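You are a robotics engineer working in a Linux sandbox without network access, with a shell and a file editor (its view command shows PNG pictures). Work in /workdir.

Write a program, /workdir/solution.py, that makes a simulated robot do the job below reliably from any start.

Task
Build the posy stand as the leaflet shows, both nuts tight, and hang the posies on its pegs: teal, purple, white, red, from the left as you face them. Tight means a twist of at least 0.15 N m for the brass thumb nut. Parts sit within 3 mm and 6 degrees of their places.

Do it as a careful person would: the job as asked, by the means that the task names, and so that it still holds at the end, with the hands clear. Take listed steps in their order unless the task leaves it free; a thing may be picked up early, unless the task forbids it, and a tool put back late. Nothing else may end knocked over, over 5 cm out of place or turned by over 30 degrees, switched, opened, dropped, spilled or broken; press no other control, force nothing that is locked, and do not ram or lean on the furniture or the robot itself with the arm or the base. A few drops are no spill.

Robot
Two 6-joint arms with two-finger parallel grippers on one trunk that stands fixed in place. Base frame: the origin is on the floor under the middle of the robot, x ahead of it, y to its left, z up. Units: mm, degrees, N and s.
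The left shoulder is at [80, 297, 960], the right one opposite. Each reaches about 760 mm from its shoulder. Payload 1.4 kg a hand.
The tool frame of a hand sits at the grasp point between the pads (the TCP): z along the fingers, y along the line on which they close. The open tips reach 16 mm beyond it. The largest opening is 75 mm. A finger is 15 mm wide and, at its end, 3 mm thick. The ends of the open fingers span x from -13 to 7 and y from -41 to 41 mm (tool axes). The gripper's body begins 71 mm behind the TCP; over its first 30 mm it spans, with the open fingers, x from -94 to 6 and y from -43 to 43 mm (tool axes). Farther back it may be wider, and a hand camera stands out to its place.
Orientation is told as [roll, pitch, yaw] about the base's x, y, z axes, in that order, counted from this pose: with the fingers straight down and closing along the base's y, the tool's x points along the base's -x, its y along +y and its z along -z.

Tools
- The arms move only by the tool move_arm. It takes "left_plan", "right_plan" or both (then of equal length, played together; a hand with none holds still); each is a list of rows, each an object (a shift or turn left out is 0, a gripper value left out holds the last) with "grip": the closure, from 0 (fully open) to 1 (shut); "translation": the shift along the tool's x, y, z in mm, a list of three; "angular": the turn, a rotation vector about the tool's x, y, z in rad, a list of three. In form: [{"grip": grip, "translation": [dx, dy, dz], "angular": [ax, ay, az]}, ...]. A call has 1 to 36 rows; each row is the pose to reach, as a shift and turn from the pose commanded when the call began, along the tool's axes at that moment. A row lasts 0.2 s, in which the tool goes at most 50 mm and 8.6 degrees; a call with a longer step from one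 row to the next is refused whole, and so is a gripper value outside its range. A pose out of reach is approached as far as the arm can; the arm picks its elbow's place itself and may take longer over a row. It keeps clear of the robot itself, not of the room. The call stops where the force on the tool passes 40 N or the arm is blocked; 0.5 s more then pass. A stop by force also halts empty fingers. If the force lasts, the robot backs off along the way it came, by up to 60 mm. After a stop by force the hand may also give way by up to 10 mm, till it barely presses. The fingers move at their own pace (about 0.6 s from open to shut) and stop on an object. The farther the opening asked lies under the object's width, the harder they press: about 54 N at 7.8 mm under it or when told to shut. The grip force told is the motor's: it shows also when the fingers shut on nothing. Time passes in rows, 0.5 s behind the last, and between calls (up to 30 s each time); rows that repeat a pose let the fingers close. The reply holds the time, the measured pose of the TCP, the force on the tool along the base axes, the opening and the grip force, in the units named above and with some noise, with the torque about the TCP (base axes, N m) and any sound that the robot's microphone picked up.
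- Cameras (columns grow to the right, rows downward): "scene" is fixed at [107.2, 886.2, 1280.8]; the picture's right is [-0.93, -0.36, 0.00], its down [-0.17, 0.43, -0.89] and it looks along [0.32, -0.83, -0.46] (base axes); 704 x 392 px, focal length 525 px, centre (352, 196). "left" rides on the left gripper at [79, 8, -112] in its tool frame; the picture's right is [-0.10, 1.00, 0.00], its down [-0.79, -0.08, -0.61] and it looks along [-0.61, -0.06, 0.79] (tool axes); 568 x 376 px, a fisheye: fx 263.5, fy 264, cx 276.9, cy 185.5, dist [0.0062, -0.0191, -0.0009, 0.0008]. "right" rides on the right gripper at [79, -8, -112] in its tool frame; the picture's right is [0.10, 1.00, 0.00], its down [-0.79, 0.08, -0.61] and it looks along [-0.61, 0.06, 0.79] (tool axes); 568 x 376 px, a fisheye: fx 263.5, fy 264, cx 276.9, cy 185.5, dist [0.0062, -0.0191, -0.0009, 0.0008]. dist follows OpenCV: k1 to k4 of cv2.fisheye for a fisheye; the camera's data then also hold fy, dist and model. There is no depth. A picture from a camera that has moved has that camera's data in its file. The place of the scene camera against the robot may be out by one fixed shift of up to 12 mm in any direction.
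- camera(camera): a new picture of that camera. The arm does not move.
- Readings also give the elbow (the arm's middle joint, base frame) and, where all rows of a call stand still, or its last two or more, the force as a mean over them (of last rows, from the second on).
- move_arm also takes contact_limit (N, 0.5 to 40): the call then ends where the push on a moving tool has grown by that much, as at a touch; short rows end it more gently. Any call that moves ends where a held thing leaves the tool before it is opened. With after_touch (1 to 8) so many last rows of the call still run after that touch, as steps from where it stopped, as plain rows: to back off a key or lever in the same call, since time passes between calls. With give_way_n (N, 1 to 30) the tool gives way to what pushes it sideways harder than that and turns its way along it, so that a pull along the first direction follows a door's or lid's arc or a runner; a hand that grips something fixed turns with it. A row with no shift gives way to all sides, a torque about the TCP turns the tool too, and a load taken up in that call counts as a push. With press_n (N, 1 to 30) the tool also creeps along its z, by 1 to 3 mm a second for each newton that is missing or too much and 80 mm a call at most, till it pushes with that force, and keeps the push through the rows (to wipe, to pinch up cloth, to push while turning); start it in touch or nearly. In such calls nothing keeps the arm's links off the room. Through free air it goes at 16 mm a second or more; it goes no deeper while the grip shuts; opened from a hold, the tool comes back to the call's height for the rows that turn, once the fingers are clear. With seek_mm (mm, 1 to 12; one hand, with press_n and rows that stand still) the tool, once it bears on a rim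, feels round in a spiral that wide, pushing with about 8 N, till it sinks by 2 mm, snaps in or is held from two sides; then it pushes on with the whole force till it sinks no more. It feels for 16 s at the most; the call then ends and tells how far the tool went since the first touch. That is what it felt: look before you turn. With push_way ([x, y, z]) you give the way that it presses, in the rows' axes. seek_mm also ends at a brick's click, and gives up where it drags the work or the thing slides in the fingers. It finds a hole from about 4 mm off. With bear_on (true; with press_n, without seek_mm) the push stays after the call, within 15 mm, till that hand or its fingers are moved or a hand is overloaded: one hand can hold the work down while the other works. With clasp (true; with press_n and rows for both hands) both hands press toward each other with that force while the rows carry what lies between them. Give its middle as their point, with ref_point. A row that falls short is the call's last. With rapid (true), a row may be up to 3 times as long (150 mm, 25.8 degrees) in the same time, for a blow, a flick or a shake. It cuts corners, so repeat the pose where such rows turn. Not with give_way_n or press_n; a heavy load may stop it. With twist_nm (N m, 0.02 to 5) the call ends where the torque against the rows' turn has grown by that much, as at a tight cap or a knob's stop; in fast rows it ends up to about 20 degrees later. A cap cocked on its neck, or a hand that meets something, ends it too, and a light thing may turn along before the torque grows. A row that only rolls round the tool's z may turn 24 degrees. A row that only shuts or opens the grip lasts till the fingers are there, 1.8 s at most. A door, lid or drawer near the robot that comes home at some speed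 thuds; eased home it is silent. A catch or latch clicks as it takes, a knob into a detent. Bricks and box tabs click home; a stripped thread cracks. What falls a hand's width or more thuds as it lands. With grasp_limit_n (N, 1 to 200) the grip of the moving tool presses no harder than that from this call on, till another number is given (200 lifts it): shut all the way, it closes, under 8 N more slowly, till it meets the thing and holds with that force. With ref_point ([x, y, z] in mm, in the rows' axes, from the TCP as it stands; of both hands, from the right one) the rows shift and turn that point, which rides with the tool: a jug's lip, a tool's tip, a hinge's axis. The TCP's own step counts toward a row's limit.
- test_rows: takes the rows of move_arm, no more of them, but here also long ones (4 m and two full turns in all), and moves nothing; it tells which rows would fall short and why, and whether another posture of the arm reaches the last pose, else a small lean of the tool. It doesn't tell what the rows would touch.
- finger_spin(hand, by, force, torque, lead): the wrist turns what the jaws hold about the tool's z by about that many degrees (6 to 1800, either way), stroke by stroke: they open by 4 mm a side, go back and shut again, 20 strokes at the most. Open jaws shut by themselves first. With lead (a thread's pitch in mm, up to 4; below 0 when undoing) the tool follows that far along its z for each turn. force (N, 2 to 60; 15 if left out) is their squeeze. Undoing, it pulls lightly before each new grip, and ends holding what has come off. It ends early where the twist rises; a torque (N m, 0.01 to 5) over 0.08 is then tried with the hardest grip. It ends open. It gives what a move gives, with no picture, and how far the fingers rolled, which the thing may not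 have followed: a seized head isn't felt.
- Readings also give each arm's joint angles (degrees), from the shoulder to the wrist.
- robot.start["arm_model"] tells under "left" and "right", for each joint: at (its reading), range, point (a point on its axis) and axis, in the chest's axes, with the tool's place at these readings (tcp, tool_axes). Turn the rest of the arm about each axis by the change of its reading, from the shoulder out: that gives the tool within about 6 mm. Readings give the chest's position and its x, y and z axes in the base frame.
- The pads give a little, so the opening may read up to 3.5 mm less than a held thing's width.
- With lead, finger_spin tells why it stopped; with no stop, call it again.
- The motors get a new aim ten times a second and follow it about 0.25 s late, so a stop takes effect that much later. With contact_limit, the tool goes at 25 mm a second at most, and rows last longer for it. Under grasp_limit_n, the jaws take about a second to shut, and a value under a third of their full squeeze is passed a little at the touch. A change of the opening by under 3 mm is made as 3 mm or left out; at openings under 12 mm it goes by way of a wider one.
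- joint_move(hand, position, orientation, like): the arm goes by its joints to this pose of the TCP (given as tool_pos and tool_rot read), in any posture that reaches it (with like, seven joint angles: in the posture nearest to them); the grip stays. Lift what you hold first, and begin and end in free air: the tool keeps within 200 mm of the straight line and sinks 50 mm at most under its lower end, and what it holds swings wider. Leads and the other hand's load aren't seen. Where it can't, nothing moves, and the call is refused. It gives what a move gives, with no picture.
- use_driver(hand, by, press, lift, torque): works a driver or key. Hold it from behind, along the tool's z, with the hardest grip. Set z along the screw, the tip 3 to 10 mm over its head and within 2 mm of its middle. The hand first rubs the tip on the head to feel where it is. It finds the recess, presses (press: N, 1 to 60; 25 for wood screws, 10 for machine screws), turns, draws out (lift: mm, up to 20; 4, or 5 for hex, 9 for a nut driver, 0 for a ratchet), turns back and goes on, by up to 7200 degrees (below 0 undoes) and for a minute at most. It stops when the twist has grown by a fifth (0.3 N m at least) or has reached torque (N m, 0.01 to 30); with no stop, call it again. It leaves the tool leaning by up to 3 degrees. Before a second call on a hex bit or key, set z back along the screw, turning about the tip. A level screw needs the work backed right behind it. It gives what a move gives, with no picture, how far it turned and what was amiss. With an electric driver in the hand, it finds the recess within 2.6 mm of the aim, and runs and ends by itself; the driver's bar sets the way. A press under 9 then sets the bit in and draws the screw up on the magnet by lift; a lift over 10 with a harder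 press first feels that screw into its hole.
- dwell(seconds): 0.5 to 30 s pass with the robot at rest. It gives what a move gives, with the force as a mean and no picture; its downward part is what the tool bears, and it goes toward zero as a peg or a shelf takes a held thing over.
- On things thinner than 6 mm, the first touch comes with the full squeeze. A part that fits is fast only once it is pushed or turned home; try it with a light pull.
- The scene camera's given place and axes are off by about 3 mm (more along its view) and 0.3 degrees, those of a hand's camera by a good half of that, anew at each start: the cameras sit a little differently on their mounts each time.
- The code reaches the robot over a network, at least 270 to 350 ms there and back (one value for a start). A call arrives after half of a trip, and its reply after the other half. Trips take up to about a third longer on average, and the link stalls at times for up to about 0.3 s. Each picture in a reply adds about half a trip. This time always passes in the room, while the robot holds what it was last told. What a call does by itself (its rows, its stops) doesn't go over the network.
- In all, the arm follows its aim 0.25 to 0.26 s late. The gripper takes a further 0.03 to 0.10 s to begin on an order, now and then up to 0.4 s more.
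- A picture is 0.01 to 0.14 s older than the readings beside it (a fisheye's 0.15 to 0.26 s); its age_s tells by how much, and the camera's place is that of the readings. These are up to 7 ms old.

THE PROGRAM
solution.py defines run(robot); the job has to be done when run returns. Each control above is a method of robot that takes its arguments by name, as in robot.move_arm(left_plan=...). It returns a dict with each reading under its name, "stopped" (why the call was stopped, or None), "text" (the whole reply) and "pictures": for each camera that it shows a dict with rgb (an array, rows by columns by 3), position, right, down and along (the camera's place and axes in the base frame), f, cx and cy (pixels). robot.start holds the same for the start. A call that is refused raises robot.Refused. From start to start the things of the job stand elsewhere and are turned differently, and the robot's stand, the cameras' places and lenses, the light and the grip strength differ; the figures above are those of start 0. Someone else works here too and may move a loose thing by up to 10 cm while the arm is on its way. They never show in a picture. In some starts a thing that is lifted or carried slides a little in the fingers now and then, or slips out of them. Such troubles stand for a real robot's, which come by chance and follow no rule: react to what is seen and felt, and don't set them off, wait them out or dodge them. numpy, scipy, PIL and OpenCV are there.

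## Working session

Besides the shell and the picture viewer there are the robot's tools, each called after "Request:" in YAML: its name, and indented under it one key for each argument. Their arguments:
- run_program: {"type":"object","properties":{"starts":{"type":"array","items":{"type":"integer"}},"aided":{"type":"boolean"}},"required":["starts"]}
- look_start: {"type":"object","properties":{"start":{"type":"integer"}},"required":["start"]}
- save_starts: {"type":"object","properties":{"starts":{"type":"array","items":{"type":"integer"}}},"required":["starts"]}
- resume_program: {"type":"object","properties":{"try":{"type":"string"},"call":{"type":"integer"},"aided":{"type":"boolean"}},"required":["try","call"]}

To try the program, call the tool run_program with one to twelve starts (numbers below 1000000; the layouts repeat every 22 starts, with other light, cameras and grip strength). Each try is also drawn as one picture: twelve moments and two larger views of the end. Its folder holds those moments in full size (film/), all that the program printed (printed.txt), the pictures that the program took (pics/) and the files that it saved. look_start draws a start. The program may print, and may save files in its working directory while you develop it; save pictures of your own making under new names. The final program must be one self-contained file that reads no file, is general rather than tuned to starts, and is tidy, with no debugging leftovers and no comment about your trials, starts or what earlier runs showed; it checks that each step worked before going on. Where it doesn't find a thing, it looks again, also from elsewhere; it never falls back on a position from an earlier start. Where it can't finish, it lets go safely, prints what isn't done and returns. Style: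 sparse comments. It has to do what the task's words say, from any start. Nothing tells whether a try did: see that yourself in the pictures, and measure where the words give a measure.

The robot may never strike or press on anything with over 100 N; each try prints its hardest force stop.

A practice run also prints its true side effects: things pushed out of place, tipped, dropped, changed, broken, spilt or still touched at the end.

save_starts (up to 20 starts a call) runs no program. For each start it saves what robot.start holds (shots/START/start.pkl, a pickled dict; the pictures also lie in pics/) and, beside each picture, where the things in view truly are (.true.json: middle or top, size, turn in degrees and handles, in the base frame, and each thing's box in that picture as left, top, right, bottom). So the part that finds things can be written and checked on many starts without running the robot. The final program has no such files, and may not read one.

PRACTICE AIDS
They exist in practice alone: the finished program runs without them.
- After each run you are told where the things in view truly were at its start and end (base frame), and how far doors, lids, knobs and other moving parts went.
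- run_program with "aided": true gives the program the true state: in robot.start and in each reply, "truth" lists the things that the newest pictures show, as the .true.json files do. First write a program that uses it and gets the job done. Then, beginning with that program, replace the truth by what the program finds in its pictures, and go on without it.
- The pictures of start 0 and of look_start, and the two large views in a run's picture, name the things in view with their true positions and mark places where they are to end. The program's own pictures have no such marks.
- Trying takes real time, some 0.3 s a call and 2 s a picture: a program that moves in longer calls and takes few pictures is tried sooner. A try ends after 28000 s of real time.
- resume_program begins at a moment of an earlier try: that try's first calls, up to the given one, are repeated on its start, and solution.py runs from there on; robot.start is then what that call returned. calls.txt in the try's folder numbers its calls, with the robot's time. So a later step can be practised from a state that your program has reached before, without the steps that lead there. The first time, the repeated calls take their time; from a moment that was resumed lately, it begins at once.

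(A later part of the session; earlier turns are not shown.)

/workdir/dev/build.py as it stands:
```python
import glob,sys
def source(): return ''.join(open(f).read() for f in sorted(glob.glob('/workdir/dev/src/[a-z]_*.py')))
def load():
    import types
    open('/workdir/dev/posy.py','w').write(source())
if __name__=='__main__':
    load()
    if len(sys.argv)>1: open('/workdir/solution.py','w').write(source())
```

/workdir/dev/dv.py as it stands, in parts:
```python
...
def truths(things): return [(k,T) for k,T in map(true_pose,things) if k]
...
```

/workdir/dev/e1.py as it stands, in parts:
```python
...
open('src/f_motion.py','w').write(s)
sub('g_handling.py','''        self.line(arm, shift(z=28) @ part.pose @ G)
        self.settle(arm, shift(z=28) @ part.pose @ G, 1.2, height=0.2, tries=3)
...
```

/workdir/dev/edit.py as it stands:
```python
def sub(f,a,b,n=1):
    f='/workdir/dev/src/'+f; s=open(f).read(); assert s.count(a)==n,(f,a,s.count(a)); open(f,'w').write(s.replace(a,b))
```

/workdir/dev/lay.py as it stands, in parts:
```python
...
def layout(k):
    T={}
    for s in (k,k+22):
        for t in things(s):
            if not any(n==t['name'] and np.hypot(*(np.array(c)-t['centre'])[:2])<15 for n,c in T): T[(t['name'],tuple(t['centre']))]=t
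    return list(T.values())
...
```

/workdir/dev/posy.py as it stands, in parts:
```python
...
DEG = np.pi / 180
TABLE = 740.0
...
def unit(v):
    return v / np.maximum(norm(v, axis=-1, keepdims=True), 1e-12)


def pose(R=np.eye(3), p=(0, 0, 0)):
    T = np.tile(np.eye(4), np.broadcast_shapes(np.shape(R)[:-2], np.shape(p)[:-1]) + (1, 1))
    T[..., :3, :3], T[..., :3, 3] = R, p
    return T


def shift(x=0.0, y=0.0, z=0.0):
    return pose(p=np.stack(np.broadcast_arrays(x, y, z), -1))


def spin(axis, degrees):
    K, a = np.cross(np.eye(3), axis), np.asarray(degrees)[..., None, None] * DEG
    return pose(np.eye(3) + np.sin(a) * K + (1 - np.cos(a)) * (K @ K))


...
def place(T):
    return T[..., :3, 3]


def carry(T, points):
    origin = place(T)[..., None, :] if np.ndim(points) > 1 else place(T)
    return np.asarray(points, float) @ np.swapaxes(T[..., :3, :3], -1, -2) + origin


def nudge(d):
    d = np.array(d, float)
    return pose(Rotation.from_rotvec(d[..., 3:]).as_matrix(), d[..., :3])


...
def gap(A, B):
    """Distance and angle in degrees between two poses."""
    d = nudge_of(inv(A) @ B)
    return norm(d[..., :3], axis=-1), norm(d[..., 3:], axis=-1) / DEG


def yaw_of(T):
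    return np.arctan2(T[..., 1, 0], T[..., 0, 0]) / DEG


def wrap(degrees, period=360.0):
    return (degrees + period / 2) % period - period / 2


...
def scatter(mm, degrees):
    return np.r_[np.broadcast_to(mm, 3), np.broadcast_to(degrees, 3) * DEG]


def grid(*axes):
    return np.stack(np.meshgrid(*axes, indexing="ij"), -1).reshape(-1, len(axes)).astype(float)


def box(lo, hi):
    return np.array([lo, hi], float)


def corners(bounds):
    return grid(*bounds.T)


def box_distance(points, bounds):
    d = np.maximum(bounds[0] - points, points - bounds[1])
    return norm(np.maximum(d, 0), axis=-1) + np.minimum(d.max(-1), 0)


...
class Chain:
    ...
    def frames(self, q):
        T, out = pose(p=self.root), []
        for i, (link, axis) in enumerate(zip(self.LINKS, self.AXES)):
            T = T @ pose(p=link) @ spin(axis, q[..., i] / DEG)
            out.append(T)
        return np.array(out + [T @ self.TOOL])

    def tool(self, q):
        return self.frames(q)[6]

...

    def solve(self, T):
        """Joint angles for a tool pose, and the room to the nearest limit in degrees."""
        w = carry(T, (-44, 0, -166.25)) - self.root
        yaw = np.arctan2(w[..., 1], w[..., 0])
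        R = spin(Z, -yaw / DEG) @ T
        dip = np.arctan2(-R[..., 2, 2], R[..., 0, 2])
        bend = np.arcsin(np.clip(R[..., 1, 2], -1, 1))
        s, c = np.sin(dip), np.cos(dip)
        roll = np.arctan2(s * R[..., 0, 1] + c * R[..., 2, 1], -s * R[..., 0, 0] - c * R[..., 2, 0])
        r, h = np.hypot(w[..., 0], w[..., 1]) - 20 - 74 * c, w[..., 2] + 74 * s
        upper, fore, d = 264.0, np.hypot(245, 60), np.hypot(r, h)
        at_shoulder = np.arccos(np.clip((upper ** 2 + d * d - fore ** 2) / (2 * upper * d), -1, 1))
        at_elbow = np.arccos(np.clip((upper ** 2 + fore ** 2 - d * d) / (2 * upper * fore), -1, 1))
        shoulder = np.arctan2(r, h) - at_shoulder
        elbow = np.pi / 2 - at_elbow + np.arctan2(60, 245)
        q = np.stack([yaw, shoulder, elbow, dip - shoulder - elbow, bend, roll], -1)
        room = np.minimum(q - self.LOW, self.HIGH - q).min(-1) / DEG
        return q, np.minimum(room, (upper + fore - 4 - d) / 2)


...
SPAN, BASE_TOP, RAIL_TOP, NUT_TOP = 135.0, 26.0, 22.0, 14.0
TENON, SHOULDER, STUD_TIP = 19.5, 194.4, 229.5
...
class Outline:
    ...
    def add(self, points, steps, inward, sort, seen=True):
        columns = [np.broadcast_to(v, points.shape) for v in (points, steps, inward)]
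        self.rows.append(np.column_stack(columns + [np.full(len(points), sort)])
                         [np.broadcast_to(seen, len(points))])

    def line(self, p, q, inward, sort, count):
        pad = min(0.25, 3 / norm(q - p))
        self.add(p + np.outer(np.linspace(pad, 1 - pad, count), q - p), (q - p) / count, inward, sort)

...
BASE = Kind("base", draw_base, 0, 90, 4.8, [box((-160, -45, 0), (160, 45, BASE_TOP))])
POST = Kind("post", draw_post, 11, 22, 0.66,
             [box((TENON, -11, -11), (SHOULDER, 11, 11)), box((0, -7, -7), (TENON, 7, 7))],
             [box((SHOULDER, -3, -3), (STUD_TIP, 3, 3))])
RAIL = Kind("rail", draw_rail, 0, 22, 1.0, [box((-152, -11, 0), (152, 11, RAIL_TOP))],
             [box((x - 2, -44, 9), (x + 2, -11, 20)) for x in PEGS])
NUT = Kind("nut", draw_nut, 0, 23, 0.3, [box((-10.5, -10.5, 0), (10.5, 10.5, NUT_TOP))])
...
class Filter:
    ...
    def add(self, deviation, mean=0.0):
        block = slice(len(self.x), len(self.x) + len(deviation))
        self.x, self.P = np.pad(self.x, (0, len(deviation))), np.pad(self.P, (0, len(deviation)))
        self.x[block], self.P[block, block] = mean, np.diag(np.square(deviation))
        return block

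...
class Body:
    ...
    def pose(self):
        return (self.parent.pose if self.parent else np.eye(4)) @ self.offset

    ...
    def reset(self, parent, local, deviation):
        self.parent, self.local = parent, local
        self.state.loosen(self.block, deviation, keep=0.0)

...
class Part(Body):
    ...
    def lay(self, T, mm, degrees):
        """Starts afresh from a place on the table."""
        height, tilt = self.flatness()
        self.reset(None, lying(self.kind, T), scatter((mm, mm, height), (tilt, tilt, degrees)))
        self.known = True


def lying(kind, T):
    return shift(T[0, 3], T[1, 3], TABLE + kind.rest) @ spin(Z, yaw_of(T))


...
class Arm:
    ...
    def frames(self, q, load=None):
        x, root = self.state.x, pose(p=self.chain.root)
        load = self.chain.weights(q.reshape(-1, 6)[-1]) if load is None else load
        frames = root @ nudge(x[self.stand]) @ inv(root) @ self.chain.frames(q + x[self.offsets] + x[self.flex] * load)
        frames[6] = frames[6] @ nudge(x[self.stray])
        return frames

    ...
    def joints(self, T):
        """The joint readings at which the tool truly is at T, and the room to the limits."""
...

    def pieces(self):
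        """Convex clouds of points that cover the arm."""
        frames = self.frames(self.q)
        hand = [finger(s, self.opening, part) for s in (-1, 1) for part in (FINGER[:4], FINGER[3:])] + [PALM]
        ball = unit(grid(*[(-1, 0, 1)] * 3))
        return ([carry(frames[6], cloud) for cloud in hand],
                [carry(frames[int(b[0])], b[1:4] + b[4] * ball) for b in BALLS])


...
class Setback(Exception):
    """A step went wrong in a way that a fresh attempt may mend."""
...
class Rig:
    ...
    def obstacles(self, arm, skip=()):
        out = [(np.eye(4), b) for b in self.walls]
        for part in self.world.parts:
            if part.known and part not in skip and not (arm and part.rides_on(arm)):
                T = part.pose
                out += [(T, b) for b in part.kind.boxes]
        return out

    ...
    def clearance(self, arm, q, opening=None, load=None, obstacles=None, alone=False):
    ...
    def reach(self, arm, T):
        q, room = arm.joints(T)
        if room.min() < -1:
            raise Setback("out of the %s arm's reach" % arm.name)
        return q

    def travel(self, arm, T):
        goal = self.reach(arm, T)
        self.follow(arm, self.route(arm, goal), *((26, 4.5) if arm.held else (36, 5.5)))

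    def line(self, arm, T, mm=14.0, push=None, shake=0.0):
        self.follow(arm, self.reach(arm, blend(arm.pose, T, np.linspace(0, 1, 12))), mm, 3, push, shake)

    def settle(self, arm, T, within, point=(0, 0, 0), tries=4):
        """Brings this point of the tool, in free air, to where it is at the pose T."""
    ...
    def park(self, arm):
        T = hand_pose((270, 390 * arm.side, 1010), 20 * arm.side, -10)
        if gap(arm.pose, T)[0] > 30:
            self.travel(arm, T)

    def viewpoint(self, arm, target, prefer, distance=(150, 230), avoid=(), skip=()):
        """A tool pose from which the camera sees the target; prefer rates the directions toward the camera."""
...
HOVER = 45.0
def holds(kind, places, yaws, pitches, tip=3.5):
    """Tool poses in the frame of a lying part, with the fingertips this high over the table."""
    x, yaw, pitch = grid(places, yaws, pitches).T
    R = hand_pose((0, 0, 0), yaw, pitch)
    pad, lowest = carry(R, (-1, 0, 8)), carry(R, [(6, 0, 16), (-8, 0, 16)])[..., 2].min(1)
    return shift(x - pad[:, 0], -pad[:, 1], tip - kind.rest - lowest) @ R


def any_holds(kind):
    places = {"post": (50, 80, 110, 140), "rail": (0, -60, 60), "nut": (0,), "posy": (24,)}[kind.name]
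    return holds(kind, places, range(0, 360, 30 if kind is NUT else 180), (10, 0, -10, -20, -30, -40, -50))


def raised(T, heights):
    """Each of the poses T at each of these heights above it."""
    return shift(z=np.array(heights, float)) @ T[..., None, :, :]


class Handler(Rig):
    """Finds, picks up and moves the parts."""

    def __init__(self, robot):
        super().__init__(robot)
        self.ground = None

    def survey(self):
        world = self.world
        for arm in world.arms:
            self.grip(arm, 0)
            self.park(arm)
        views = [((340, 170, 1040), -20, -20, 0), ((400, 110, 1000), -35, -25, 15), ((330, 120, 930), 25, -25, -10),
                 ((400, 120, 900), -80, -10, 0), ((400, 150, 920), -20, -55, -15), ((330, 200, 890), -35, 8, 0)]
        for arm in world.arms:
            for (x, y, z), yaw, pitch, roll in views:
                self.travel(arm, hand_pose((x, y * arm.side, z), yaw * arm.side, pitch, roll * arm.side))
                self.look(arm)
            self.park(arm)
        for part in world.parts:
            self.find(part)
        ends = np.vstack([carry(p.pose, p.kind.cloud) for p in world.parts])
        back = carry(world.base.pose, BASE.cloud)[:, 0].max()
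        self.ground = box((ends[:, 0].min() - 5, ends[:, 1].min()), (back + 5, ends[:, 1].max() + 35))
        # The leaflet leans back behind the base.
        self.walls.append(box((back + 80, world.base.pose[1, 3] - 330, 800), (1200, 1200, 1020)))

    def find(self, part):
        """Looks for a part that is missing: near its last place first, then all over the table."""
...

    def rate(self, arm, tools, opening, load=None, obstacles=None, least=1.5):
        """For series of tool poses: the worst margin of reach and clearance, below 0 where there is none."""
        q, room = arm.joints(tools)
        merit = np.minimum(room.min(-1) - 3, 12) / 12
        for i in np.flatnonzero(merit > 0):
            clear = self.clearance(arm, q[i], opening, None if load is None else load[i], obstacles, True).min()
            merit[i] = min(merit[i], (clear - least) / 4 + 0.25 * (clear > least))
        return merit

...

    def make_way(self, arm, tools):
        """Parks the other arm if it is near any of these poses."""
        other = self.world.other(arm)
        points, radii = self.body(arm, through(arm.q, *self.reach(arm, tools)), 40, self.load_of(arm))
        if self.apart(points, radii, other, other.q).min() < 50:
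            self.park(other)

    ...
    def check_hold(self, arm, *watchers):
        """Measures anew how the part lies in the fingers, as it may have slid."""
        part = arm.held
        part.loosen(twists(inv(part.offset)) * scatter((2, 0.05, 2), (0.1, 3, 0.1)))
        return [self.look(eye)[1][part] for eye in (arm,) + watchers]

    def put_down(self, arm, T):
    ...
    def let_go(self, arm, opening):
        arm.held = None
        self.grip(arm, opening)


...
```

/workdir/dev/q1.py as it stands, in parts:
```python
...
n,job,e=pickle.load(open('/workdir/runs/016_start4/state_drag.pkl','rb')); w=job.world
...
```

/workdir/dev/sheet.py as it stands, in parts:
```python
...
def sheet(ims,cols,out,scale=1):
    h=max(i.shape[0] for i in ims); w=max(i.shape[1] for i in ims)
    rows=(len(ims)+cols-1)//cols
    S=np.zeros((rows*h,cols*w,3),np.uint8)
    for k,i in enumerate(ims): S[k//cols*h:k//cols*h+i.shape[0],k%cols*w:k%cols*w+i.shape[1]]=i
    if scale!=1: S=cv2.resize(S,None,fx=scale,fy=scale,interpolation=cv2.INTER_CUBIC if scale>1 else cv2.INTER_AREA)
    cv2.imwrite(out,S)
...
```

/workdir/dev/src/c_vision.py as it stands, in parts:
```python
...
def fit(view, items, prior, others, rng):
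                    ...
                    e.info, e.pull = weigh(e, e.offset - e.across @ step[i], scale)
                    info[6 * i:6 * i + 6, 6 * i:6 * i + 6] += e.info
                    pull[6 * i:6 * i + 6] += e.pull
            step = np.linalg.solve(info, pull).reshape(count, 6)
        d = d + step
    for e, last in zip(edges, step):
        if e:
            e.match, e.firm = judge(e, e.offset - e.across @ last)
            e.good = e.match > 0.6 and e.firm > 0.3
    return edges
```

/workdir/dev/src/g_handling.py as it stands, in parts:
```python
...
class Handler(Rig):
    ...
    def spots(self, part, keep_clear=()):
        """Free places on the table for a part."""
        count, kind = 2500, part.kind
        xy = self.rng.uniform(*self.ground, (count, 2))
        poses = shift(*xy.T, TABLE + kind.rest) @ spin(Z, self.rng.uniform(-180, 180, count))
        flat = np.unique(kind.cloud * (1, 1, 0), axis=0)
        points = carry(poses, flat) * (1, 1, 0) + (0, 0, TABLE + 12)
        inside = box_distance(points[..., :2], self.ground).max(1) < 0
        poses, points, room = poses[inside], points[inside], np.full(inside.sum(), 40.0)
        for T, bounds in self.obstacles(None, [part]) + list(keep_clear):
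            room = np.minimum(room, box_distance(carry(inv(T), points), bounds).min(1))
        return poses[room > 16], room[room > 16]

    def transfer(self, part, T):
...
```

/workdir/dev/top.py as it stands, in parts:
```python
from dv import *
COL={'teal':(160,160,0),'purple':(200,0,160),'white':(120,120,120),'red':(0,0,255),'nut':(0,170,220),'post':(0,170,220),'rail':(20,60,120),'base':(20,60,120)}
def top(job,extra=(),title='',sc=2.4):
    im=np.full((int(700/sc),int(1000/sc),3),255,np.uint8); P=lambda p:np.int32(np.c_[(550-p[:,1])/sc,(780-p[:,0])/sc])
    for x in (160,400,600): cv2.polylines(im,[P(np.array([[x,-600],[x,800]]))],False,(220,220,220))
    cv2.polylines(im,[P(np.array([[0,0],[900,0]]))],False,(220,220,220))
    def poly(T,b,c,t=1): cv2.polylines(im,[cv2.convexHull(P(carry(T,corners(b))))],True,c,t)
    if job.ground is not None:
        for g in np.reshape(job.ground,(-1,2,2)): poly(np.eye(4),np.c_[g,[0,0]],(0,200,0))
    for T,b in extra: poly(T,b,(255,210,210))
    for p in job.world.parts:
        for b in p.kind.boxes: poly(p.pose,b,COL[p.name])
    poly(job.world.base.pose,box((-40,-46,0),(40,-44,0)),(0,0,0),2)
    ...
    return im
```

View /workdir/view/a.png

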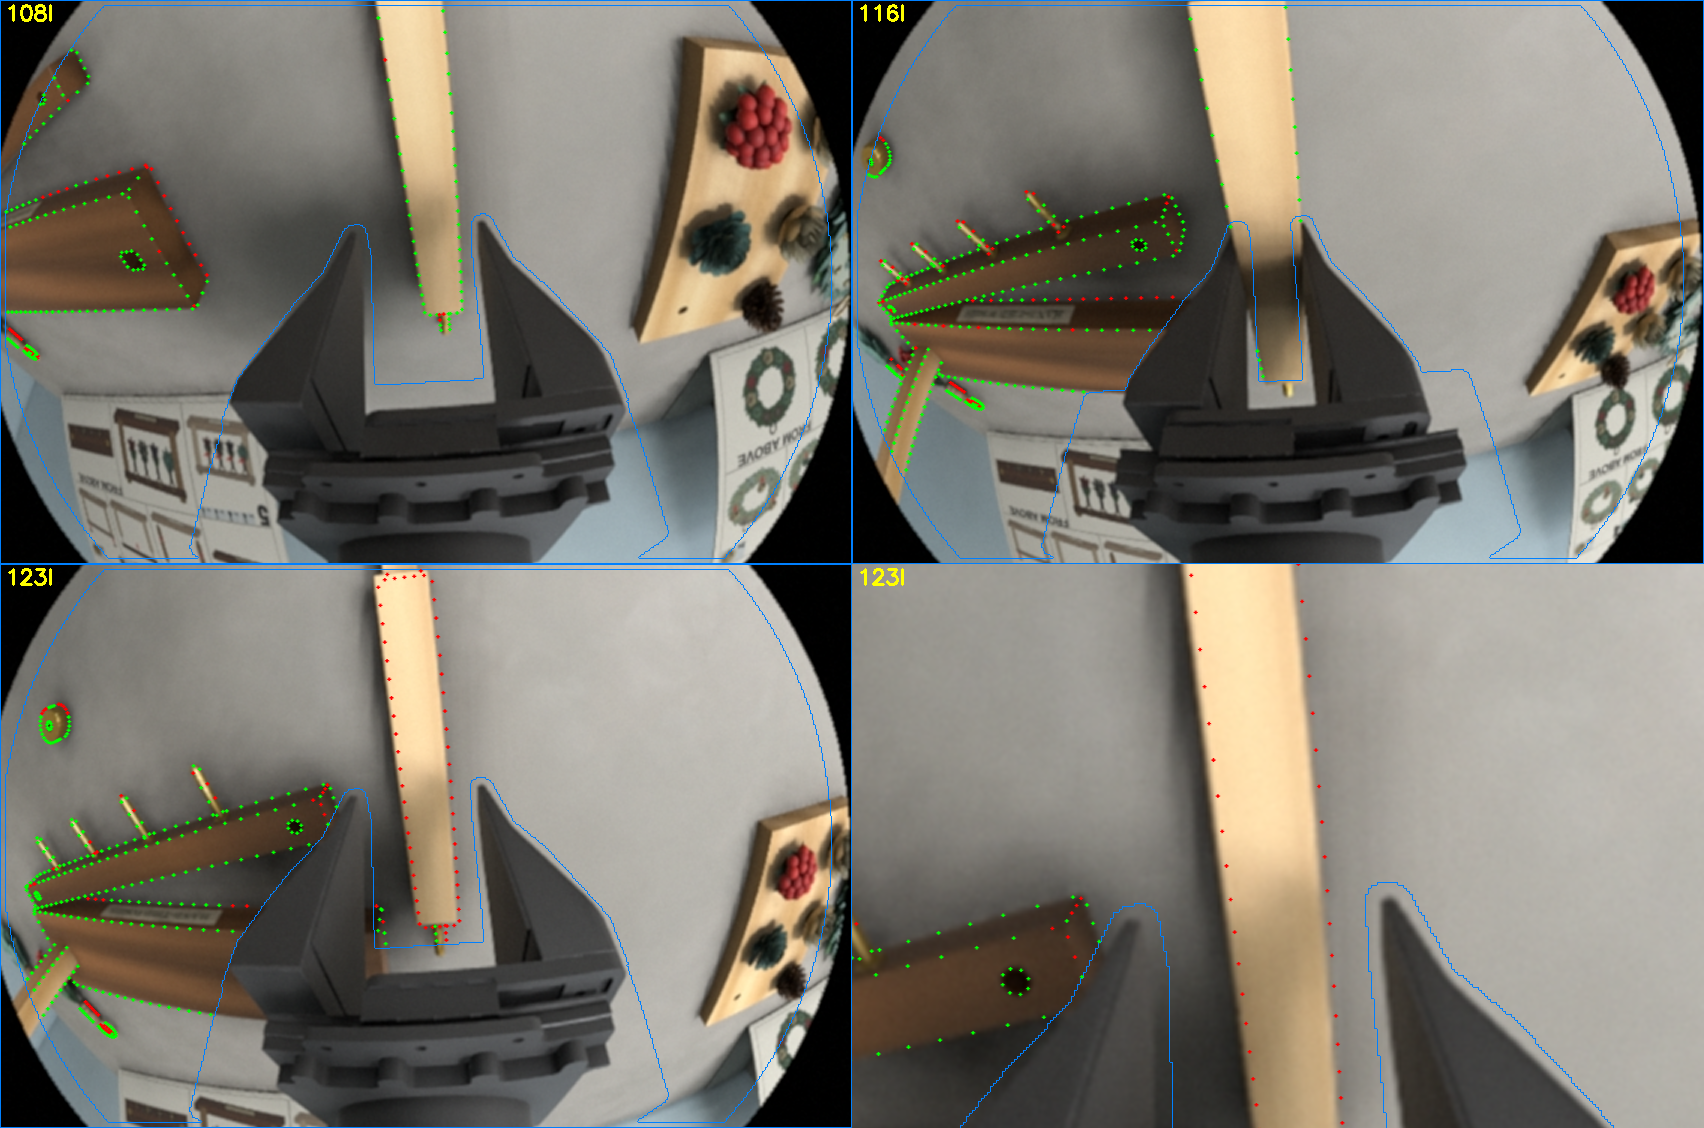

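```bash
cd /workdir/dev; python3 - <<'E'
from edit import sub
sub('c_vision.py','e.good = e.match > 0.6 and e.firm > 0.3','e.good = e.match > (0.6 if e.firm > 0.3 else 0.72)')
sub('g_handling.py','''        count, kind = 2500, part.kind
        xy = self.rng.uniform(*self.ground, (count, 2))
        poses = shift(*xy.T, TABLE + kind.rest) @ spin(Z, self.rng.uniform(-180, 180, count))
        flat = np.unique(kind.cloud * (1, 1, 0), axis=0)
        points = carry(poses, flat) * (1, 1, 0) + (0, 0, TABLE + 12)
        inside = box_distance(points[..., :2], self.ground).max(1) < 0
        poses, points, room = poses[inside], points[inside], np.full(inside.sum(), 40.0)
        for T, bounds in self.obstacles(None, [part]) + list(keep_clear):
            room = np.minimum(room, box_distance(carry(inv(T), points), bounds).min(1))
        return poses[room > 16], room[room > 16]
''','''        cells = grid(*(np.arange(lo, hi, 4) for lo, hi in self.ground.T), [TABLE + 12])
        space = 20 - box_distance(cells[:, :2], self.ground)
        for T, bounds in self.obstacles(None, [part]) + list(keep_clear):
            space = np.minimum(space, box_distance(carry(inv(T), cells), bounds))
        space = np.pad(space.reshape(len(np.unique(cells[:, 0])), -1), 1)
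        count, kind = 30000 if part.kind in (POST, RAIL) else 6000, part.kind
        xy = self.rng.uniform(*self.ground, (count, 2))
        poses = shift(*xy.T, TABLE + kind.rest) @ spin(Z, self.rng.uniform(-180, 180, count))
        points = carry(poses, np.unique(kind.cloud * (1, 1, 0), axis=0))[..., :2]
        index = np.clip(np.int32((points - self.ground[0]) / 4 + 1.5), 0, np.array(space.shape) - 1)
        room = np.minimum(space[index[..., 0], index[..., 1]].min(1), 40)
        return poses[room > 16][:2000], room[room > 16][:2000]
''')
E
python3 build.py
```

```text
(no output)
```

Request:
resume_program:
  try: "016_start4"
  call: 104

```text
start 4: the program crashed; ended at 260 s after 0 calls; force stops 0; side effects: none; picture: runs/020_start4/film.png
truly, at the start (base frame, mm): stand base middle [557.0, -4.0, 753.0], turned -80.0 degrees; square post middle [498.0, 206.0, 751.0], turned -94.0 degrees; square post middle [545.0, 306.0, 751.0], turned -97.0 degrees; peg rail middle [407.0, 8.0, 751.0], turned -88.0 degrees; teal posy middle [504.0, -319.0, 751.0], turned -97.0 degrees; purple posy middle [300.0, -302.0, 751.0], turned -90.0 degrees; white posy middle [284.0, -224.0, 751.0], turned -86.0 degrees; red posy middle [559.0, -227.0, 751.0], turned -76.0 degrees; brass thumb nut middle [312.0, -12.0, 747.0], turned -15.0 degrees; brass thumb nut middle [242.0, -68.0, 747.0], turned -104.0 degrees
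truly, at the end (base frame, mm): stand base middle [505.0, 1.0, 753.0], turned -100.0 degrees; square post middle [481.0, -131.0, 860.0], turned 170.0 degrees; square post middle [545.0, 306.0, 751.0], turned -97.0 degrees; peg rail middle [404.0, 8.0, 751.0], turned -90.0 degrees; teal posy middle [504.0, -319.0, 751.0], turned -97.0 degrees; purple posy middle [300.0, -302.0, 751.0], turned -90.0 degrees; white posy middle [284.0, -224.0, 751.0], turned -86.0 degrees; red posy middle [559.0, -227.0, 751.0], turned -76.0 degrees; brass thumb nut middle [312.0, -12.0, 747.0], turned -15.0 degrees; brass thumb nut middle [242.0, -68.0, 747.0], turned -104.0 degrees; posy stand leaflet middle [823.0, -111.0, 873.0], turned -90.0 degrees
[104 259] SETBACK in relocate : no place for the post
[104 259] END cpu 14
Traceback (most recent call last):
  File "solution.py", line 11, in run
    job.plant_post(p2,-1)
    ~~~~~~~~~~~~~~^^^^^^^
  File "/workdir/dev/harness.py", line 45, in g
    try: return f(self,*a,**k)
                ~^^^^^^^^^^^^^
  File "/workdir/dev/posy.py", line 1327, in plant_post
    arm, G = self.fetch(post, self.post_options(post, side))
             ~~~~~~~~~~^^^^^^^^^^^^^^^^^^^^^^^^^^^^^^^^^^^^^
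  File "/workdir/dev/harness.py", line 45, in g
    try: return f(self,*a,**k)
                ~^^^^^^^^^^^^^
  File "/workdir/dev/posy.py", line 1205, in fetch
    self.relocate(part, sorted(options, key=lambda o: -o[0])[:10])
    ~~~~~~~~~~~~~^^^^^^^^^^^^^^^^^^^^^^^^^^^^^^^^^^^^^^^^^^^^^^^^^
  File "/workdir/dev/harness.py", line 45, in g
    try: return f(self,*a,**k)
                ~^^^^^^^^^^^^^
  File "/workdir/dev/posy.py", line 1190, in relocate
    raise Setback("no place for the " + part.name)
posy.Setback: no place for the post
```

```bash
cd /workdir/dev; export OMP_NUM_THREADS=1 OPENBLAS_NUM_THREADS=1; cat > e2.py <<'E'
from edit import sub
sub('a_geometry.py','def solve(self, T):','def solve(self, T, offsets=0.0):')
sub('a_geometry.py','bend, roll], -1)\n','bend, roll], -1) - offsets\n')
sub('d_filter.py','''    def pieces(self):''','''    def room(self, T):
        """A quick guess of that room."""
        x, root = self.state.x, pose(p=self.chain.root)
        return self.chain.solve(root @ inv(root @ nudge(x[self.stand])) @ T, x[self.offsets])[1]

    def pieces(self):''')
s=open('src/g_handling.py').read()
a=s.index('    def rate(self'); b=s.index('    def make_way(')
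s=s[:a]+'''    def tightness(self, arm, tools, opening, obstacles, least=1.5):
        """A cost for how near the arm comes to things at these poses."""
        q, room = arm.joints(tools)
        clear = self.clearance(arm, q, opening, None, obstacles, True).min() - least
        return 1 - min(clear, 4) / 4 if clear > 0 and room.min() > 1 else np.inf

    def spots(self, part):
        """Free places on the table for a part, with the room around each: now, and off what is reserved."""
        cells = grid(*(np.arange(lo, hi, 4) for lo, hi in self.ground.T), [TABLE + 12])
        count, kind = 30000 if part.kind in (POST, RAIL) else 3000, part.kind
        xy = self.rng.uniform(*self.ground, (count, 2))
        poses = shift(*xy.T, TABLE + kind.rest) @ spin(Z, self.rng.uniform(-180, 180, count))
        points = carry(poses, np.unique(kind.cloud * (1, 1, 0), axis=0))[..., :2]
        space, rooms = np.minimum(20 - box_distance(cells[:, :2], self.ground), 40), []
        for things in (self.obstacles(None, [part]), self.reserved):
            for T, bounds in things:
                space = np.minimum(space, box_distance(carry(inv(T), cells), bounds))
            plan = np.pad(space.reshape(len(np.unique(cells[:, 0])), -1), 1)
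            index = np.clip(np.int32((points - self.ground[0]) / 4 + 1.5), 0, np.array(plan.shape) - 1)
            rooms.append(plan[index[..., 0], index[..., 1]].min(1))
        chosen = np.union1d(*(np.flatnonzero(room > 16)[:800] for room in rooms))
        return poses[chosen], rooms[0][chosen], rooms[1][chosen]

    def in_the_way(self, part, things):
        points = carry(part.pose, part.kind.cloud)
        return any(box_distance(carry(inv(T), points), bounds).min() < 10 for T, bounds in things)

    def plan(self, part, options):
        """The first of the fewest and easiest moves that end with a part taken by one of the options.

        An option is a cost, an arm and a hold. Gives arm, hold and where to put the part (None: keep it).
        """
        kind, obstacles = part.kind, self.obstacles(None, [part])
        poses, room, lasting = self.spots(part)
        distance, angle = gap(part.pose, poses)
        stop = np.r_[np.inf, 3 - room / 40 + distance / 700 + angle / 300 * (kind is not NUT)]
        stay = np.where(np.r_[not self.in_the_way(part, self.reserved), lasting > 16], 0, np.inf)
        poses = np.concatenate([part.pose[None], poses])
        ways = [(cost, arm, G) for arm in self.world.arms for cost, G in zip(*any_holds(kind))]
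        moves, ways = len(ways), ways + options
        costs = np.array([cost + strain(arm, raised(poses @ G, (0, HOVER))) for cost, arm, G in ways]).T
        costs[:, moves:] += stay[:, None]
        checked = set()
        for _ in range(500):
            steps = cheapest(costs[:, :moves], costs[:, moves:], stop)
            fresh = [step for step in steps if step not in checked]
            if not steps:
                break
            if not fresh:
                return (*ways[steps[0][1]][1:], poses[steps[1][0]] if len(steps) > 1 else None)
            (spot, way), (_, arm, G) = fresh[0], ways[fresh[0][1]]
            checked.add((spot, way))
            costs[spot, way] += self.tightness(arm, raised(poses[spot] @ G, (0, 20, HOVER)), kind.width + 9,
                                               obstacles + self.reserved[:3] * (way >= moves))
            if spot and costs[spot, way] == np.inf:
                distance, angle = gap(poses[spot], poses[1:])
                costs[1:, way] += 0.5 * ((distance < 40) & (angle < 30))
        raise Setback("can't get at the " + part.name)

    def make_ready(self, part, options):
        """Moves a part until it lies clear and one of the options can take it. Gives that arm and hold."""
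        for _ in range(5):
            self.find(part)
            arm, G, T = self.plan(part, options)
            if T is None:
                return arm, G
            self.pick(arm, part, G)
            self.put_down(arm, T)
        raise Setback("can't get at the " + part.name)

    def fetch(self, part, options):
        arm, G = self.make_ready(part, options)
        self.pick(arm, part, G)
        return arm

'''+s[b:]
a=s.index('def any_holds('); b=s.index('def raised(')
s=s[:a]+'''def any_holds(kind):
    """Costs and holds for merely moving a part."""
    places = {"post": (50, 80, 110, 140), "rail": (0, -60, 60), "nut": (0,), "posy": (24,)}[kind.name]
    G = holds(kind, places, range(0, 360, 30 if kind is NUT else 180), (15, 0, -12, -25, -38))
    return np.abs(G[:, 0, 3] - kind.middle[0]) / 300 + 0.5 * np.abs(G[:, 2, 2] + 0.98), G


def strain(arm, tools):
    """A cost for how near the arm comes to its limits over each series of poses."""
    room = arm.room(tools).min(-1)
    return np.where(room > 3.5, 1 - np.minimum(room, 16) / 16, np.inf)


def cheapest(moves, ends, stop):
    """The cheapest series of (spot, way) from spot 0, where each way takes a part up and puts it down."""
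    so_far, links, best, least = np.r_[0, stop[1:] + np.inf], [], [], np.inf
    for _ in range(4):
        total = so_far[:, None] + ends
        if total.min() < least:
            least, (spot, way) = total.min(), np.unravel_index(total.argmin(), total.shape)
            best = [(spot, moves.shape[1] + way)]
            for sources, ways in links[::-1]:
                way = ways[spot]
                best[:0], spot = [(sources[way], way), (spot, way)], sources[way]
        taken = so_far[:, None] + moves
        put = taken.min(0) + moves
        links.append((taken.argmin(0), put.argmin(1)))
        so_far = put.min(1) + stop
    return best


'''+s[b:]
s=s.replace("self.ground = None\n","self.ground, self.reserved = None, []\n")
s=s.replace('''        ends = np.vstack([carry(p.pose, p.kind.cloud) for p in world.parts])
        back = carry(world.base.pose, BASE.cloud)[:, 0].max()
        self.ground = box((ends[:, 0].min() - 5, ends[:, 1].min()), (back + 5, ends[:, 1].max() + 35))
''','''        self.bound_ground()

    def bound_ground(self):
        """Keeps the work to the stretch of table on which the parts lie."""
        world = self.world
        ends = np.vstack([carry(p.pose, p.kind.cloud) for p in world.parts])
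        back = carry(world.base.pose, BASE.cloud)[:, 0].max()
        self.ground = box((185, ends[:, 1].min() - 20), (back + 10, ends[:, 1].max() + 45))
''')
open('src/g_handling.py','w').write(s)
E
python3 e2.py
cat > src/h_job.py <<'E'


# The job

STUD_TOP = BASE_TOP - TENON + STUD_TIP
RAIL_SEAT = shift(z=BASE_TOP - TENON + SHOULDER)
FRAME = [box((x - 13, -13, 0), (x + 13, 13, STUD_TOP + 4)) for x in (-SPAN, SPAN)] + [box((-152, -45, 195), (152, 11, 225))]
SIDE_HOLD = holds(POST, [88], [0], [21])[0]


def socket(side, quarter=0):
    return shift(side * SPAN, 0, BASE_TOP - TENON) @ spin(Z, 90 * np.asarray(quarter)) @ spin(Y, -90)


def awkwardness(T):
    """How far a place of the stand is from those where both arms work well; up to 1 will do."""
    x, y = T[..., 0, 3], T[..., 1, 3]
    return np.max([np.abs(x - 425) / 35, np.abs(y - 75) / 85, np.abs(wrap(yaw_of(T) + 90 - 0.1 * y)) / 10], 0)


class Job(Handler):

    def __init__(self, robot):
        super().__init__(robot)
        self.planted = {}

    def watch(self, arm, target, tools, elevation=35, skip=(), distance=(150, 230)):
        """Brings the other hand's camera to see the target from the side while this arm is at these poses."""
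        other, tools = self.world.other(arm), np.array(tools)
        own = unit((carry(tools[-1], place(arm.camera.offset)) - target) * (1, 1, 0))

        def prefer(v):
            return -1.2 * np.abs(unit(v * (1, 1, 0)) @ own) ** 2 - np.abs(np.arcsin(v[:, 2]) / DEG - elevation) / 50

        T = self.viewpoint(other, target, prefer, distance, self.reach(arm, tools), skip)
        if T is None:
            return ()
        self.grip(other, 0)
        self.travel(other, T)
        return (other,)

    def align(self, arm, target, point, watchers, within=0.8):
        """Settles a point of the held part where target() puts it, until the cameras agree."""
        part = arm.held
        for _ in range(4):
            self.settle(arm, target() @ inv(part.offset), within, carry(part.offset, point), 2)
            seen = [self.look(eye)[1][part] for eye in (arm,) + watchers]
            if any(seen) and norm((carry(target(), point) - carry(part.pose, point))[:2]) < 1.3 * within:
                return

    def carry_to(self, arm, T, mm=5.0, press=0.0, shake=1.0):
        """Moves the held part straight to T, pressing down if it meets something."""
        self.line(arm, T @ inv(arm.held.offset), mm, (carry(T, arm.held.kind.middle), -press * Z), shake)

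    def post_costs(self, arm, G, side, post):
        """What it takes to set a post into a socket with this hold, for each of its four turns."""
        tools = raised(self.world.base.pose @ socket(side, range(4)) @ G, (0, 25, 55))
        return [cost + (cost < np.inf and self.tightness(arm, T, 40, self.obstacles(arm, [post]), 5))
                for cost, T in zip(strain(arm, tools), tools)]

    def post_options(self, post, side):
        return [(min(self.post_costs(arm, G, side, post)) + G[0, 3] / 200 - G[0, 2], arm, G)
                for arm in self.world.arms for G in holds(POST, (62, 76, 90), [0], (11, 16, 21, 26))]

    def plant_post(self, post, side):
        base = self.world.base
        arm = self.fetch(post, self.post_options(post, side))
        seat = socket(side, np.argmin(self.post_costs(arm, inv(post.offset), side, post)))

        def above(height):
            return shift(z=TENON + height) @ base.pose @ seat

        def height():
            return (post.pose - above(0))[2, 3]

        tools = np.array([above(35), above(-TENON), above(5)]) @ inv(post.offset)
        self.make_way(arm, tools)
        self.travel(arm, tools[0])
        watchers = self.watch(arm, carry(base.pose, (side * SPAN, 0, 45)), tools, skip=[post, base])
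        self.check_hold(arm, *watchers)
        for attempt in range(6):
            self.align(arm, lambda: above(5), (0, 0, 0), watchers)
            self.carry_to(arm, shift(*self.rng.normal(0, 0.3 * attempt, 2)) @ above(-8), 3)
            if height() < -3.5:
                break
        else:
            raise Setback("the post won't enter its socket")
        for press in (1, 2, 4):
            self.carry_to(arm, above(-TENON), press=press)
            if height() < 1.5 - TENON:
                break
        self.line(arm, arm.pose, shake=1.0)
        self.let_go(arm, 45)
        post.reset(base, seat, scatter(0.4, 0.3))
        self.planted[side] = post
        self.line(arm, arm.pose @ shift(z=-50))

    def slides(self):
        """Ways for the base to a good place, within the ground and past as few parts as can be."""
        base, rng, count = self.world.base, self.rng, 1500
        y = rng.uniform(10, 140, count)
        goals = np.c_[rng.uniform(405, 445, count), y]
        turn = wrap(0.1 * y - 90 + rng.uniform(-5, 5, count) - yaw_of(base.pose))
        turn -= 360 * np.sign(turn) * (np.abs(turn) > 130) * rng.integers(2, size=count)
        bulge = rng.normal(0, 1, (count, 1, 2)) * (15 + np.abs(turn) / 4)[:, None, None]
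        s = np.linspace(0, 1, 31)[:, None]
        xy = place(base.pose)[:2] * (1 - s) + goals[:, None] * s + bulge * np.sin(np.pi * s)
        turns = spin(Z, yaw_of(base.pose) + turn[:, None] * s.T)
        extent = carry(turns, corners(BASE.solids[0]))[..., :2].max(-2)
        xy = np.minimum(np.maximum(xy, self.ground[0] + extent), self.ground[1] - extent - 5)
        paths = shift(xy[..., 0], xy[..., 1], TABLE) @ turns
        costs = awkwardness(paths[:, -1]) + np.abs(turn) / 200 + norm(np.diff(xy, axis=1), axis=-1).sum(1) / 300
        for part in self.lying_parts():
            points = carry(part.pose, np.unique(part.kind.cloud * (1, 1, 0), axis=0))
            gaps = box_distance(carry(inv(paths[:, 2::2]), points)[..., :2], BASE.solids[0][:, :2])
            costs += 1.5 * (gaps.min((1, 2)) < 14)
        return paths[np.argsort(costs)]

    def lying_parts(self):
        return [p for p in self.world.parts if p.parent is None and p.kind is not BASE]

    def grabs(self, path):
        """Splits a way of the base into stretches (arm, side, seat, poses), each dragged in one hold."""
        choices, stretches, at = [], [], 0
        for arm, side, quarter in product(self.world.arms, (-1, 1), range(4)):
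            tools = (path @ socket(side, quarter) @ SIDE_HOLD)[:, None] @ shift(z=np.array([0, -55]))
            choices.append((arm, side, socket(side, quarter), tools, np.r_[arm.room(tools).min(1), 0]))
        while at < len(path) - 1:
            best, most = None, at + 0.5
            for arm, side, seat, tools, room in choices:
                end = at - 1
                while room[end + 1] > 5 and self.tightness(
                        arm, tools[end + 1], 50, self.walls_and([(path[end + 1], FRAME[side < 0])]), 12) < np.inf:
                    end += 1
                if end > at and end + min(room[at:end + 1].min(), 20) / 21 > most:
                    best, most = (arm, side, seat, path[at:end + 1]), end + min(room[at:end + 1].min(), 20) / 21
            if not best:
                return None
            stretches.append(best)
            at = int(most)
        return stretches

    def walls_and(self, things):
        return [(np.eye(4), wall) for wall in self.walls] + things

    def bring_base(self):
        """Clears a way and slides the base, by its posts, to where the arms can finish the stand."""
        rail = self.world.rail
        for path in self.slides()[:200:8]:
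            stretches = self.grabs(path)
            self.reserved = ([(path[-1], b) for b in FRAME]
                             + [(T, BASE.solids[0] + [[-4], [4]]) for T in path[::2]])
            try:
                if stretches and self.plan(rail, self.options(rail, path[-1])):
                    break
            except Setback:
                continue
        else:
            raise Setback("no way to bring the base within reach")
        for part in self.lying_parts():
            if self.in_the_way(part, self.reserved):
                self.make_ready(part, self.options(part, path[-1]))
        for i, (arm, side, seat, poses) in enumerate(stretches):
            self.drag(arm, self.planted[side], seat, poses)
        self.reserved = []

    def drag(self, arm, post, seat, path):
        base = self.world.base
        post.reset(base, seat, scatter(0.4, 0.3))
        self.park(self.world.other(arm))
        self.grip(arm, 50)
        self.travel(arm, post.pose @ SIDE_HOLD @ shift(z=-55))
        self.look(arm)
        self.settle(arm, post.pose @ SIDE_HOLD @ shift(z=-35), 1.5, tries=2)
        self.settle(arm, post.pose @ SIDE_HOLD, 1.2, tries=2)
        self.grip(arm, 0)
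        hold = inv(base.pose) @ arm.pose
        q = self.reach(arm, path @ hold)
        self.follow(arm, np.vstack([arm.q, q[1:]]), 7, 2, (place(path[-1] @ hold), -0.5 * Z))
        self.line(arm, lying(BASE, arm.pose @ inv(hold)) @ hold, 4, shake=1.0)
        self.grip(arm, 45)
        base.lay(arm.pose @ inv(hold), 4, 2)
        self.line(arm, arm.pose @ shift(z=-55))
        self.look(arm)

    def options(self, part, stand):
        """The holds (cost, arm, hold) in which a part can go onto the stand at this place."""
        if part.kind is RAIL:
            frame = self.walls_and([(stand, b) for b in FRAME[:2]])
            return [(strain(arm, tools) + self.tightness(arm, tools, 45, frame, 4) + abs(G[0, 3]) / 150 + G[2, 2], arm, G)
                    for arm in self.world.arms for G in holds(RAIL, (0, -60, 60), (0, 180), range(-15, -45, -5), 5)
                    for tools in [raised(stand @ RAIL_SEAT @ G, (0, 35, 60))] if strain(arm, tools) < np.inf]
        return [(cost, arm, G) for arm in self.world.arms for cost, G in zip(*any_holds(part.kind))]
E
cat > fake.py <<'E'
from top import *
import posy,lay,time,sys
from sheet import sheet
class Fake(Job):
    def __init__(s,k,seed=0,jit=0):
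        class R: start=pickle.load(open(f'/workdir/shots/{k}/start.pkl','rb'))
        super().__init__(R); w=s.world; rng=np.random.default_rng(seed); s.rng=np.random.default_rng(seed+1)
        s.t=0; s.events=[]; s.hits=[]; s.pics=[]; s.k=k; s.where=''
        used=[]
        for name,T in truths(lay.layout(k)):
            p=next(p for p in w.parts if p.name==name and p not in used); used.append(p)
            p.lay(shift(*rng.normal(0,jit,2))@T,1,1)
        for a in w.arms:
            if jit: w.state.x[a.offsets]+=rng.normal(0,1.6*DEG,6)
            a.opening=0
        s.bound_ground()
        for a in w.arms: s.park(a)
    def lead(s,arm,q,push=None): return np.zeros(6)
    def play(s,arm,path,grips=None,**o):
        path=np.array(path); s.t+=0.2*len(path)+1
        if len(path)>9 and np.abs(path[-1]-path[-2]).max()>1e-6: path=path[:-8]
        w=s.world
        if not grips and not getattr(s,'quiet',0):
            obs=s.obstacles(arm,[p for p in w.parts if p.known and min(box_distance(carry(inv(p.pose),place(arm.frames(path)[6])),b).min() for b in p.kind.boxes)<12])
            c=s.clearance(arm,path,None,None,obs)
            if c.min()<0: s.hits.append((s.where,arm.name,round(c.min(),1)))
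        arm.q=path[-1]; arm.aim=arm.chain.tool(arm.q)
    def follow(s,arm,path,mm,degrees,push=None,shake=0):
        s.t+=1.6*bool(shake); super().follow(arm,path,mm,degrees)
    def grip(s,arm,opening,limit=200):
        s.t+=1.3; arm.opening=opening
        if opening==0:
            for p in s.world.parts:
                if min(box_distance(carry(inv(p.pose),carry(arm.pose,(0,0,8))),b) for b in p.kind.boxes)<4: arm.opening=p.kind.width-0.8
    def look(s,arm): s.t+=0.8; return None,{p:True for p in s.world.parts}
    def pick(s,arm,part,G): s.events.append(arm.name[0].upper()+part.name); s.where='pick '+part.name; super().pick(arm,part,G)
    def drag(s,arm,post,seat,path):
        s.events.append(f'{arm.name[0].upper()}drag{len(path)}'); s.where='drag'; s.pics.append(top(s,s.reserved,f'{s.k} drag')); super().drag(arm,post,seat,path)
    def watch(s,arm,*a,**k):
        r=super().watch(arm,*a,**k)
        if not r: s.events.append('NOWATCH')
        return r
def play(k,seed=0,jit=0):
    t=time.time(); j=Fake(k,seed,jit); w=j.world; err=''
    try:
        for side in sorted((-1,1),key=lambda s:carry(w.base.pose,(s*SPAN,0,0))[1]):
            post=min([p for p in w.posts if p.parent is None],key=lambda p:p.pose[0,3])
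            j.plant_post(post,side)
        j.bring_base()
    except Setback as e: err='FAIL '+str(e)
    print(k,f'{j.t:.0f}s cpu {time.time()-t:.0f}',' '.join(j.events),err,j.hits,flush=True)
    return (j.pics[:1] or [top(j,j.reserved,f'{k} '+err)])[0]
if __name__=='__main__':
    from multiprocessing import Pool
    ks=eval(sys.argv[1]); seed=int(sys.argv[2]) if len(sys.argv)>2 else 0
    with Pool(2) as P: ims=P.starmap(play,[(k,seed+k,3*bool(seed)) for k in ks],1)
    sheet(ims,4,'/workdir/view/a.png')
E
python3 build.py; timeout 550 python3 fake.py "range(8)"
```

```text
multiprocessing.pool.RemoteTraceback: 
"""
Traceback (most recent call last):
  File "/workdir/dev/fake.py", line 48, in play
    j.plant_post(post,side)
    ~~~~~~~~~~~~^^^^^^^^^^^
  File "/workdir/dev/posy.py", line 1367, in plant_post
    arm = self.fetch(post, self.post_options(post, side))
  File "/workdir/dev/posy.py", line 1232, in fetch
    arm, G = self.make_ready(part, options)
             ~~~~~~~~~~~~~~~^^^^^^^^^^^^^^^
  File "/workdir/dev/posy.py", line 1224, in make_ready
    arm, G, T = self.plan(part, options)
                ~~~~~~~~~^^^^^^^^^^^^^^^
  File "/workdir/dev/posy.py", line 1214, in plan
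    obstacles + self.reserved[:3] * (way >= moves))
                ~~~~~~~~~~~~~~~~~~^~~~~~~~~~~~~~~~
TypeError: can't multiply sequence by non-int of type 'numpy.bool'
"""

The above exception was the direct cause of the following exception:

Traceback (most recent call last):
  File "/workdir/dev/fake.py", line 56, in <module>
    with Pool(2) as P: ims=P.starmap(play,[(k,seed+k,3*bool(seed)) for k in ks],1)
                           ~~~~~~~~~^^^^^^^^^^^^^^^^^^^^^^^^^^^^^^^^^^^^^^^^^^^^^^
TypeError: can't multiply sequence by non-int of type 'numpy.bool'
```

```bash
cd /workdir/dev; export OMP_NUM_THREADS=1 OPENBLAS_NUM_THREADS=1; python3 - <<'E'
from edit import sub
sub('g_handling.py','obstacles + self.reserved[:3] * (way >= moves))','obstacles + (self.reserved[:3] if way >= moves else []))')
E
python3 build.py; timeout 570 python3 fake.py "range(22)"
```

```text
1 116s cpu 26 Lpost Lpost Rpost FAIL no free way for the right arm [('', 'left', np.float64(-126.6)), ('', 'right', np.float64(-126.6)), ('pick post', 'left', np.float64(-126.2)), ('pick post', 'right', np.float64(-126.1)), ('pick post', 'left', np.float64(-126.6))]
0 175s cpu 26 Lpost Rpost Lpost Lpost FAIL no free way for the right arm [('', 'left', np.float64(-126.6)), ('', 'right', np.float64(-126.6)), ('pick post', 'left', np.float64(-126.1)), ('pick post', 'left', np.float64(-126.6)), ('pick post', 'right', np.float64(-126.3)), ('pick post', 'left', np.float64(-126.1)), ('pick post', 'right', np.float64(-1.1))]
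3 67s cpu 8 Lpost FAIL can't get at the post [('', 'left', np.float64(-126.6)), ('', 'right', np.float64(-126.6)), ('pick post', 'left', np.float64(-126.1)), ('pick post', 'right', np.float64(-126.1)), ('pick post', 'left', np.float64(-5.1))]
4 161s cpu 16 Lpost Lpost Lpost Lpost FAIL no free way for the right arm [('', 'left', np.float64(-126.6)), ('', 'right', np.float64(-126.6)), ('pick post', 'left', np.float64(-126.1)), ('pick post', 'right', np.float64(-126.1))]
2 221s cpu 24 Lpost Rpost Lpost Lpost FAIL no way to bring the base within reach [('', 'left', np.float64(-126.6)), ('', 'right', np.float64(-126.6)), ('pick post', 'left', np.float64(-126.2)), ('pick post', 'left', np.float64(-126.6)), ('pick post', 'right', np.float64(-126.3)), ('pick post', 'left', np.float64(-126.3)), ('pick post', 'right', np.float64(-126.6)), ('pick post', 'right', np.float64(-126.3))]
5 29s cpu 15 Lpost FAIL no free way for the left arm [('', 'left', np.float64(-126.6)), ('', 'right', np.float64(-126.6)), ('pick post', 'left', np.float64(-126.1))]
6 167s cpu 27 Lpost Lpost Lpost Lpost FAIL no free way for the right arm [('', 'left', np.float64(-126.6)), ('', 'right', np.float64(-126.6)), ('pick post', 'left', np.float64(-126.1)), ('pick post', 'right', np.float64(-126.1))]
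7 185s cpu 21 Lpost Lpost Lpost Lpost NOWATCH FAIL no way to bring the base within reach [('', 'left', np.float64(-126.6)), ('', 'right', np.float64(-126.6)), ('pick post', 'left', np.float64(-126.1)), ('pick post', 'right', np.float64(-126.2))]
9 60s cpu 4 Lpost NOWATCH FAIL can't get at the post [('', 'left', np.float64(-126.6)), ('', 'right', np.float64(-126.6)), ('pick post', 'left', np.float64(-126.1))]
8 191s cpu 19 Lpost Lpost NOWATCH Lpost Lpost FAIL no way to bring the base within reach [('', 'left', np.float64(-126.6)), ('', 'right', np.float64(-126.6)), ('pick post', 'left', np.float64(-126.1)), ('pick post', 'right', np.float64(-126.2))]
10 193s cpu 21 Lpost Lpost Lpost Lpost NOWATCH FAIL no way to bring the base within reach [('', 'left', np.float64(-126.6)), ('', 'right', np.float64(-126.6)), ('pick post', 'left', np.float64(-126.1)), ('pick post', 'right', np.float64(-126.2))]
11 165s cpu 27 Lpost Lpost Lpost Lpost FAIL no free way for the right arm [('', 'left', np.float64(-126.6)), ('', 'right', np.float64(-126.6)), ('pick post', 'left', np.float64(-126.1)), ('pick post', 'right', np.float64(-126.2))]
12 91s cpu 17 Lpost Lpost NOWATCH FAIL can't get at the post [('', 'left', np.float64(-126.6)), ('', 'right', np.float64(-126.6)), ('pick post', 'left', np.float64(-126.1))]
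14 165s cpu 18 Lpost Lpost Lpost Lpost FAIL no free way for the right arm [('', 'left', np.float64(-126.6)), ('', 'right', np.float64(-126.6)), ('pick post', 'left', np.float64(-126.1)), ('pick post', 'right', np.float64(-126.2))]
13 173s cpu 29 Lpost Rpost Lpost Lpost FAIL no free way for the right arm [('', 'left', np.float64(-126.6)), ('', 'right', np.float64(-126.6)), ('pick post', 'left', np.float64(-126.1)), ('pick post', 'left', np.float64(-126.6)), ('pick post', 'right', np.float64(-126.4)), ('pick post', 'left', np.float64(-126.2))]
16 98s cpu 10 Lpost Lpost FAIL can't get at the post [('', 'left', np.float64(-126.6)), ('', 'right', np.float64(-126.6)), ('pick post', 'left', np.float64(-126.1)), ('pick post', 'right', np.float64(-126.3))]
15 196s cpu 26 Lpost Lpost Lpost Lpost FAIL no way to bring the base within reach [('', 'left', np.float64(-126.6)), ('', 'right', np.float64(-126.6)), ('pick post', 'left', np.float64(-126.1)), ('pick post', 'right', np.float64(-126.2))]
18 8s cpu 10  FAIL can't get at the post [('', 'left', np.float64(-126.6)), ('', 'right', np.float64(-126.6))]
17 201s cpu 27 Lpost Lpost Lpost Lpost FAIL no way to bring the base within reach [('', 'left', np.float64(-126.6)), ('', 'right', np.float64(-126.6)), ('pick post', 'left', np.float64(-126.1)), ('pick post', 'right', np.float64(-126.2))]
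20 114s cpu 21 Lpost Lpost Rpost FAIL no free way for the right arm [('', 'left', np.float64(-126.6)), ('', 'right', np.float64(-126.6)), ('pick post', 'left', np.float64(-126.1)), ('pick post', 'right', np.float64(-126.2)), ('pick post', 'left', np.float64(-126.6))]
21 69s cpu 7 Lpost FAIL can't get at the post [('', 'left', np.float64(-126.6)), ('', 'right', np.float64(-126.6)), ('pick post', 'left', np.float64(-126.1)), ('pick post', 'right', np.float64(-126.2))]
19 190s cpu 44 Lpost Lpost Lpost Lpost FAIL no way to bring the base within reach [('', 'left', np.float64(-126.6)), ('', 'right', np.float64(-126.6)), ('pick post', 'left', np.float64(-126.1)), ('pick post', 'right', np.float64(-126.2))]
```

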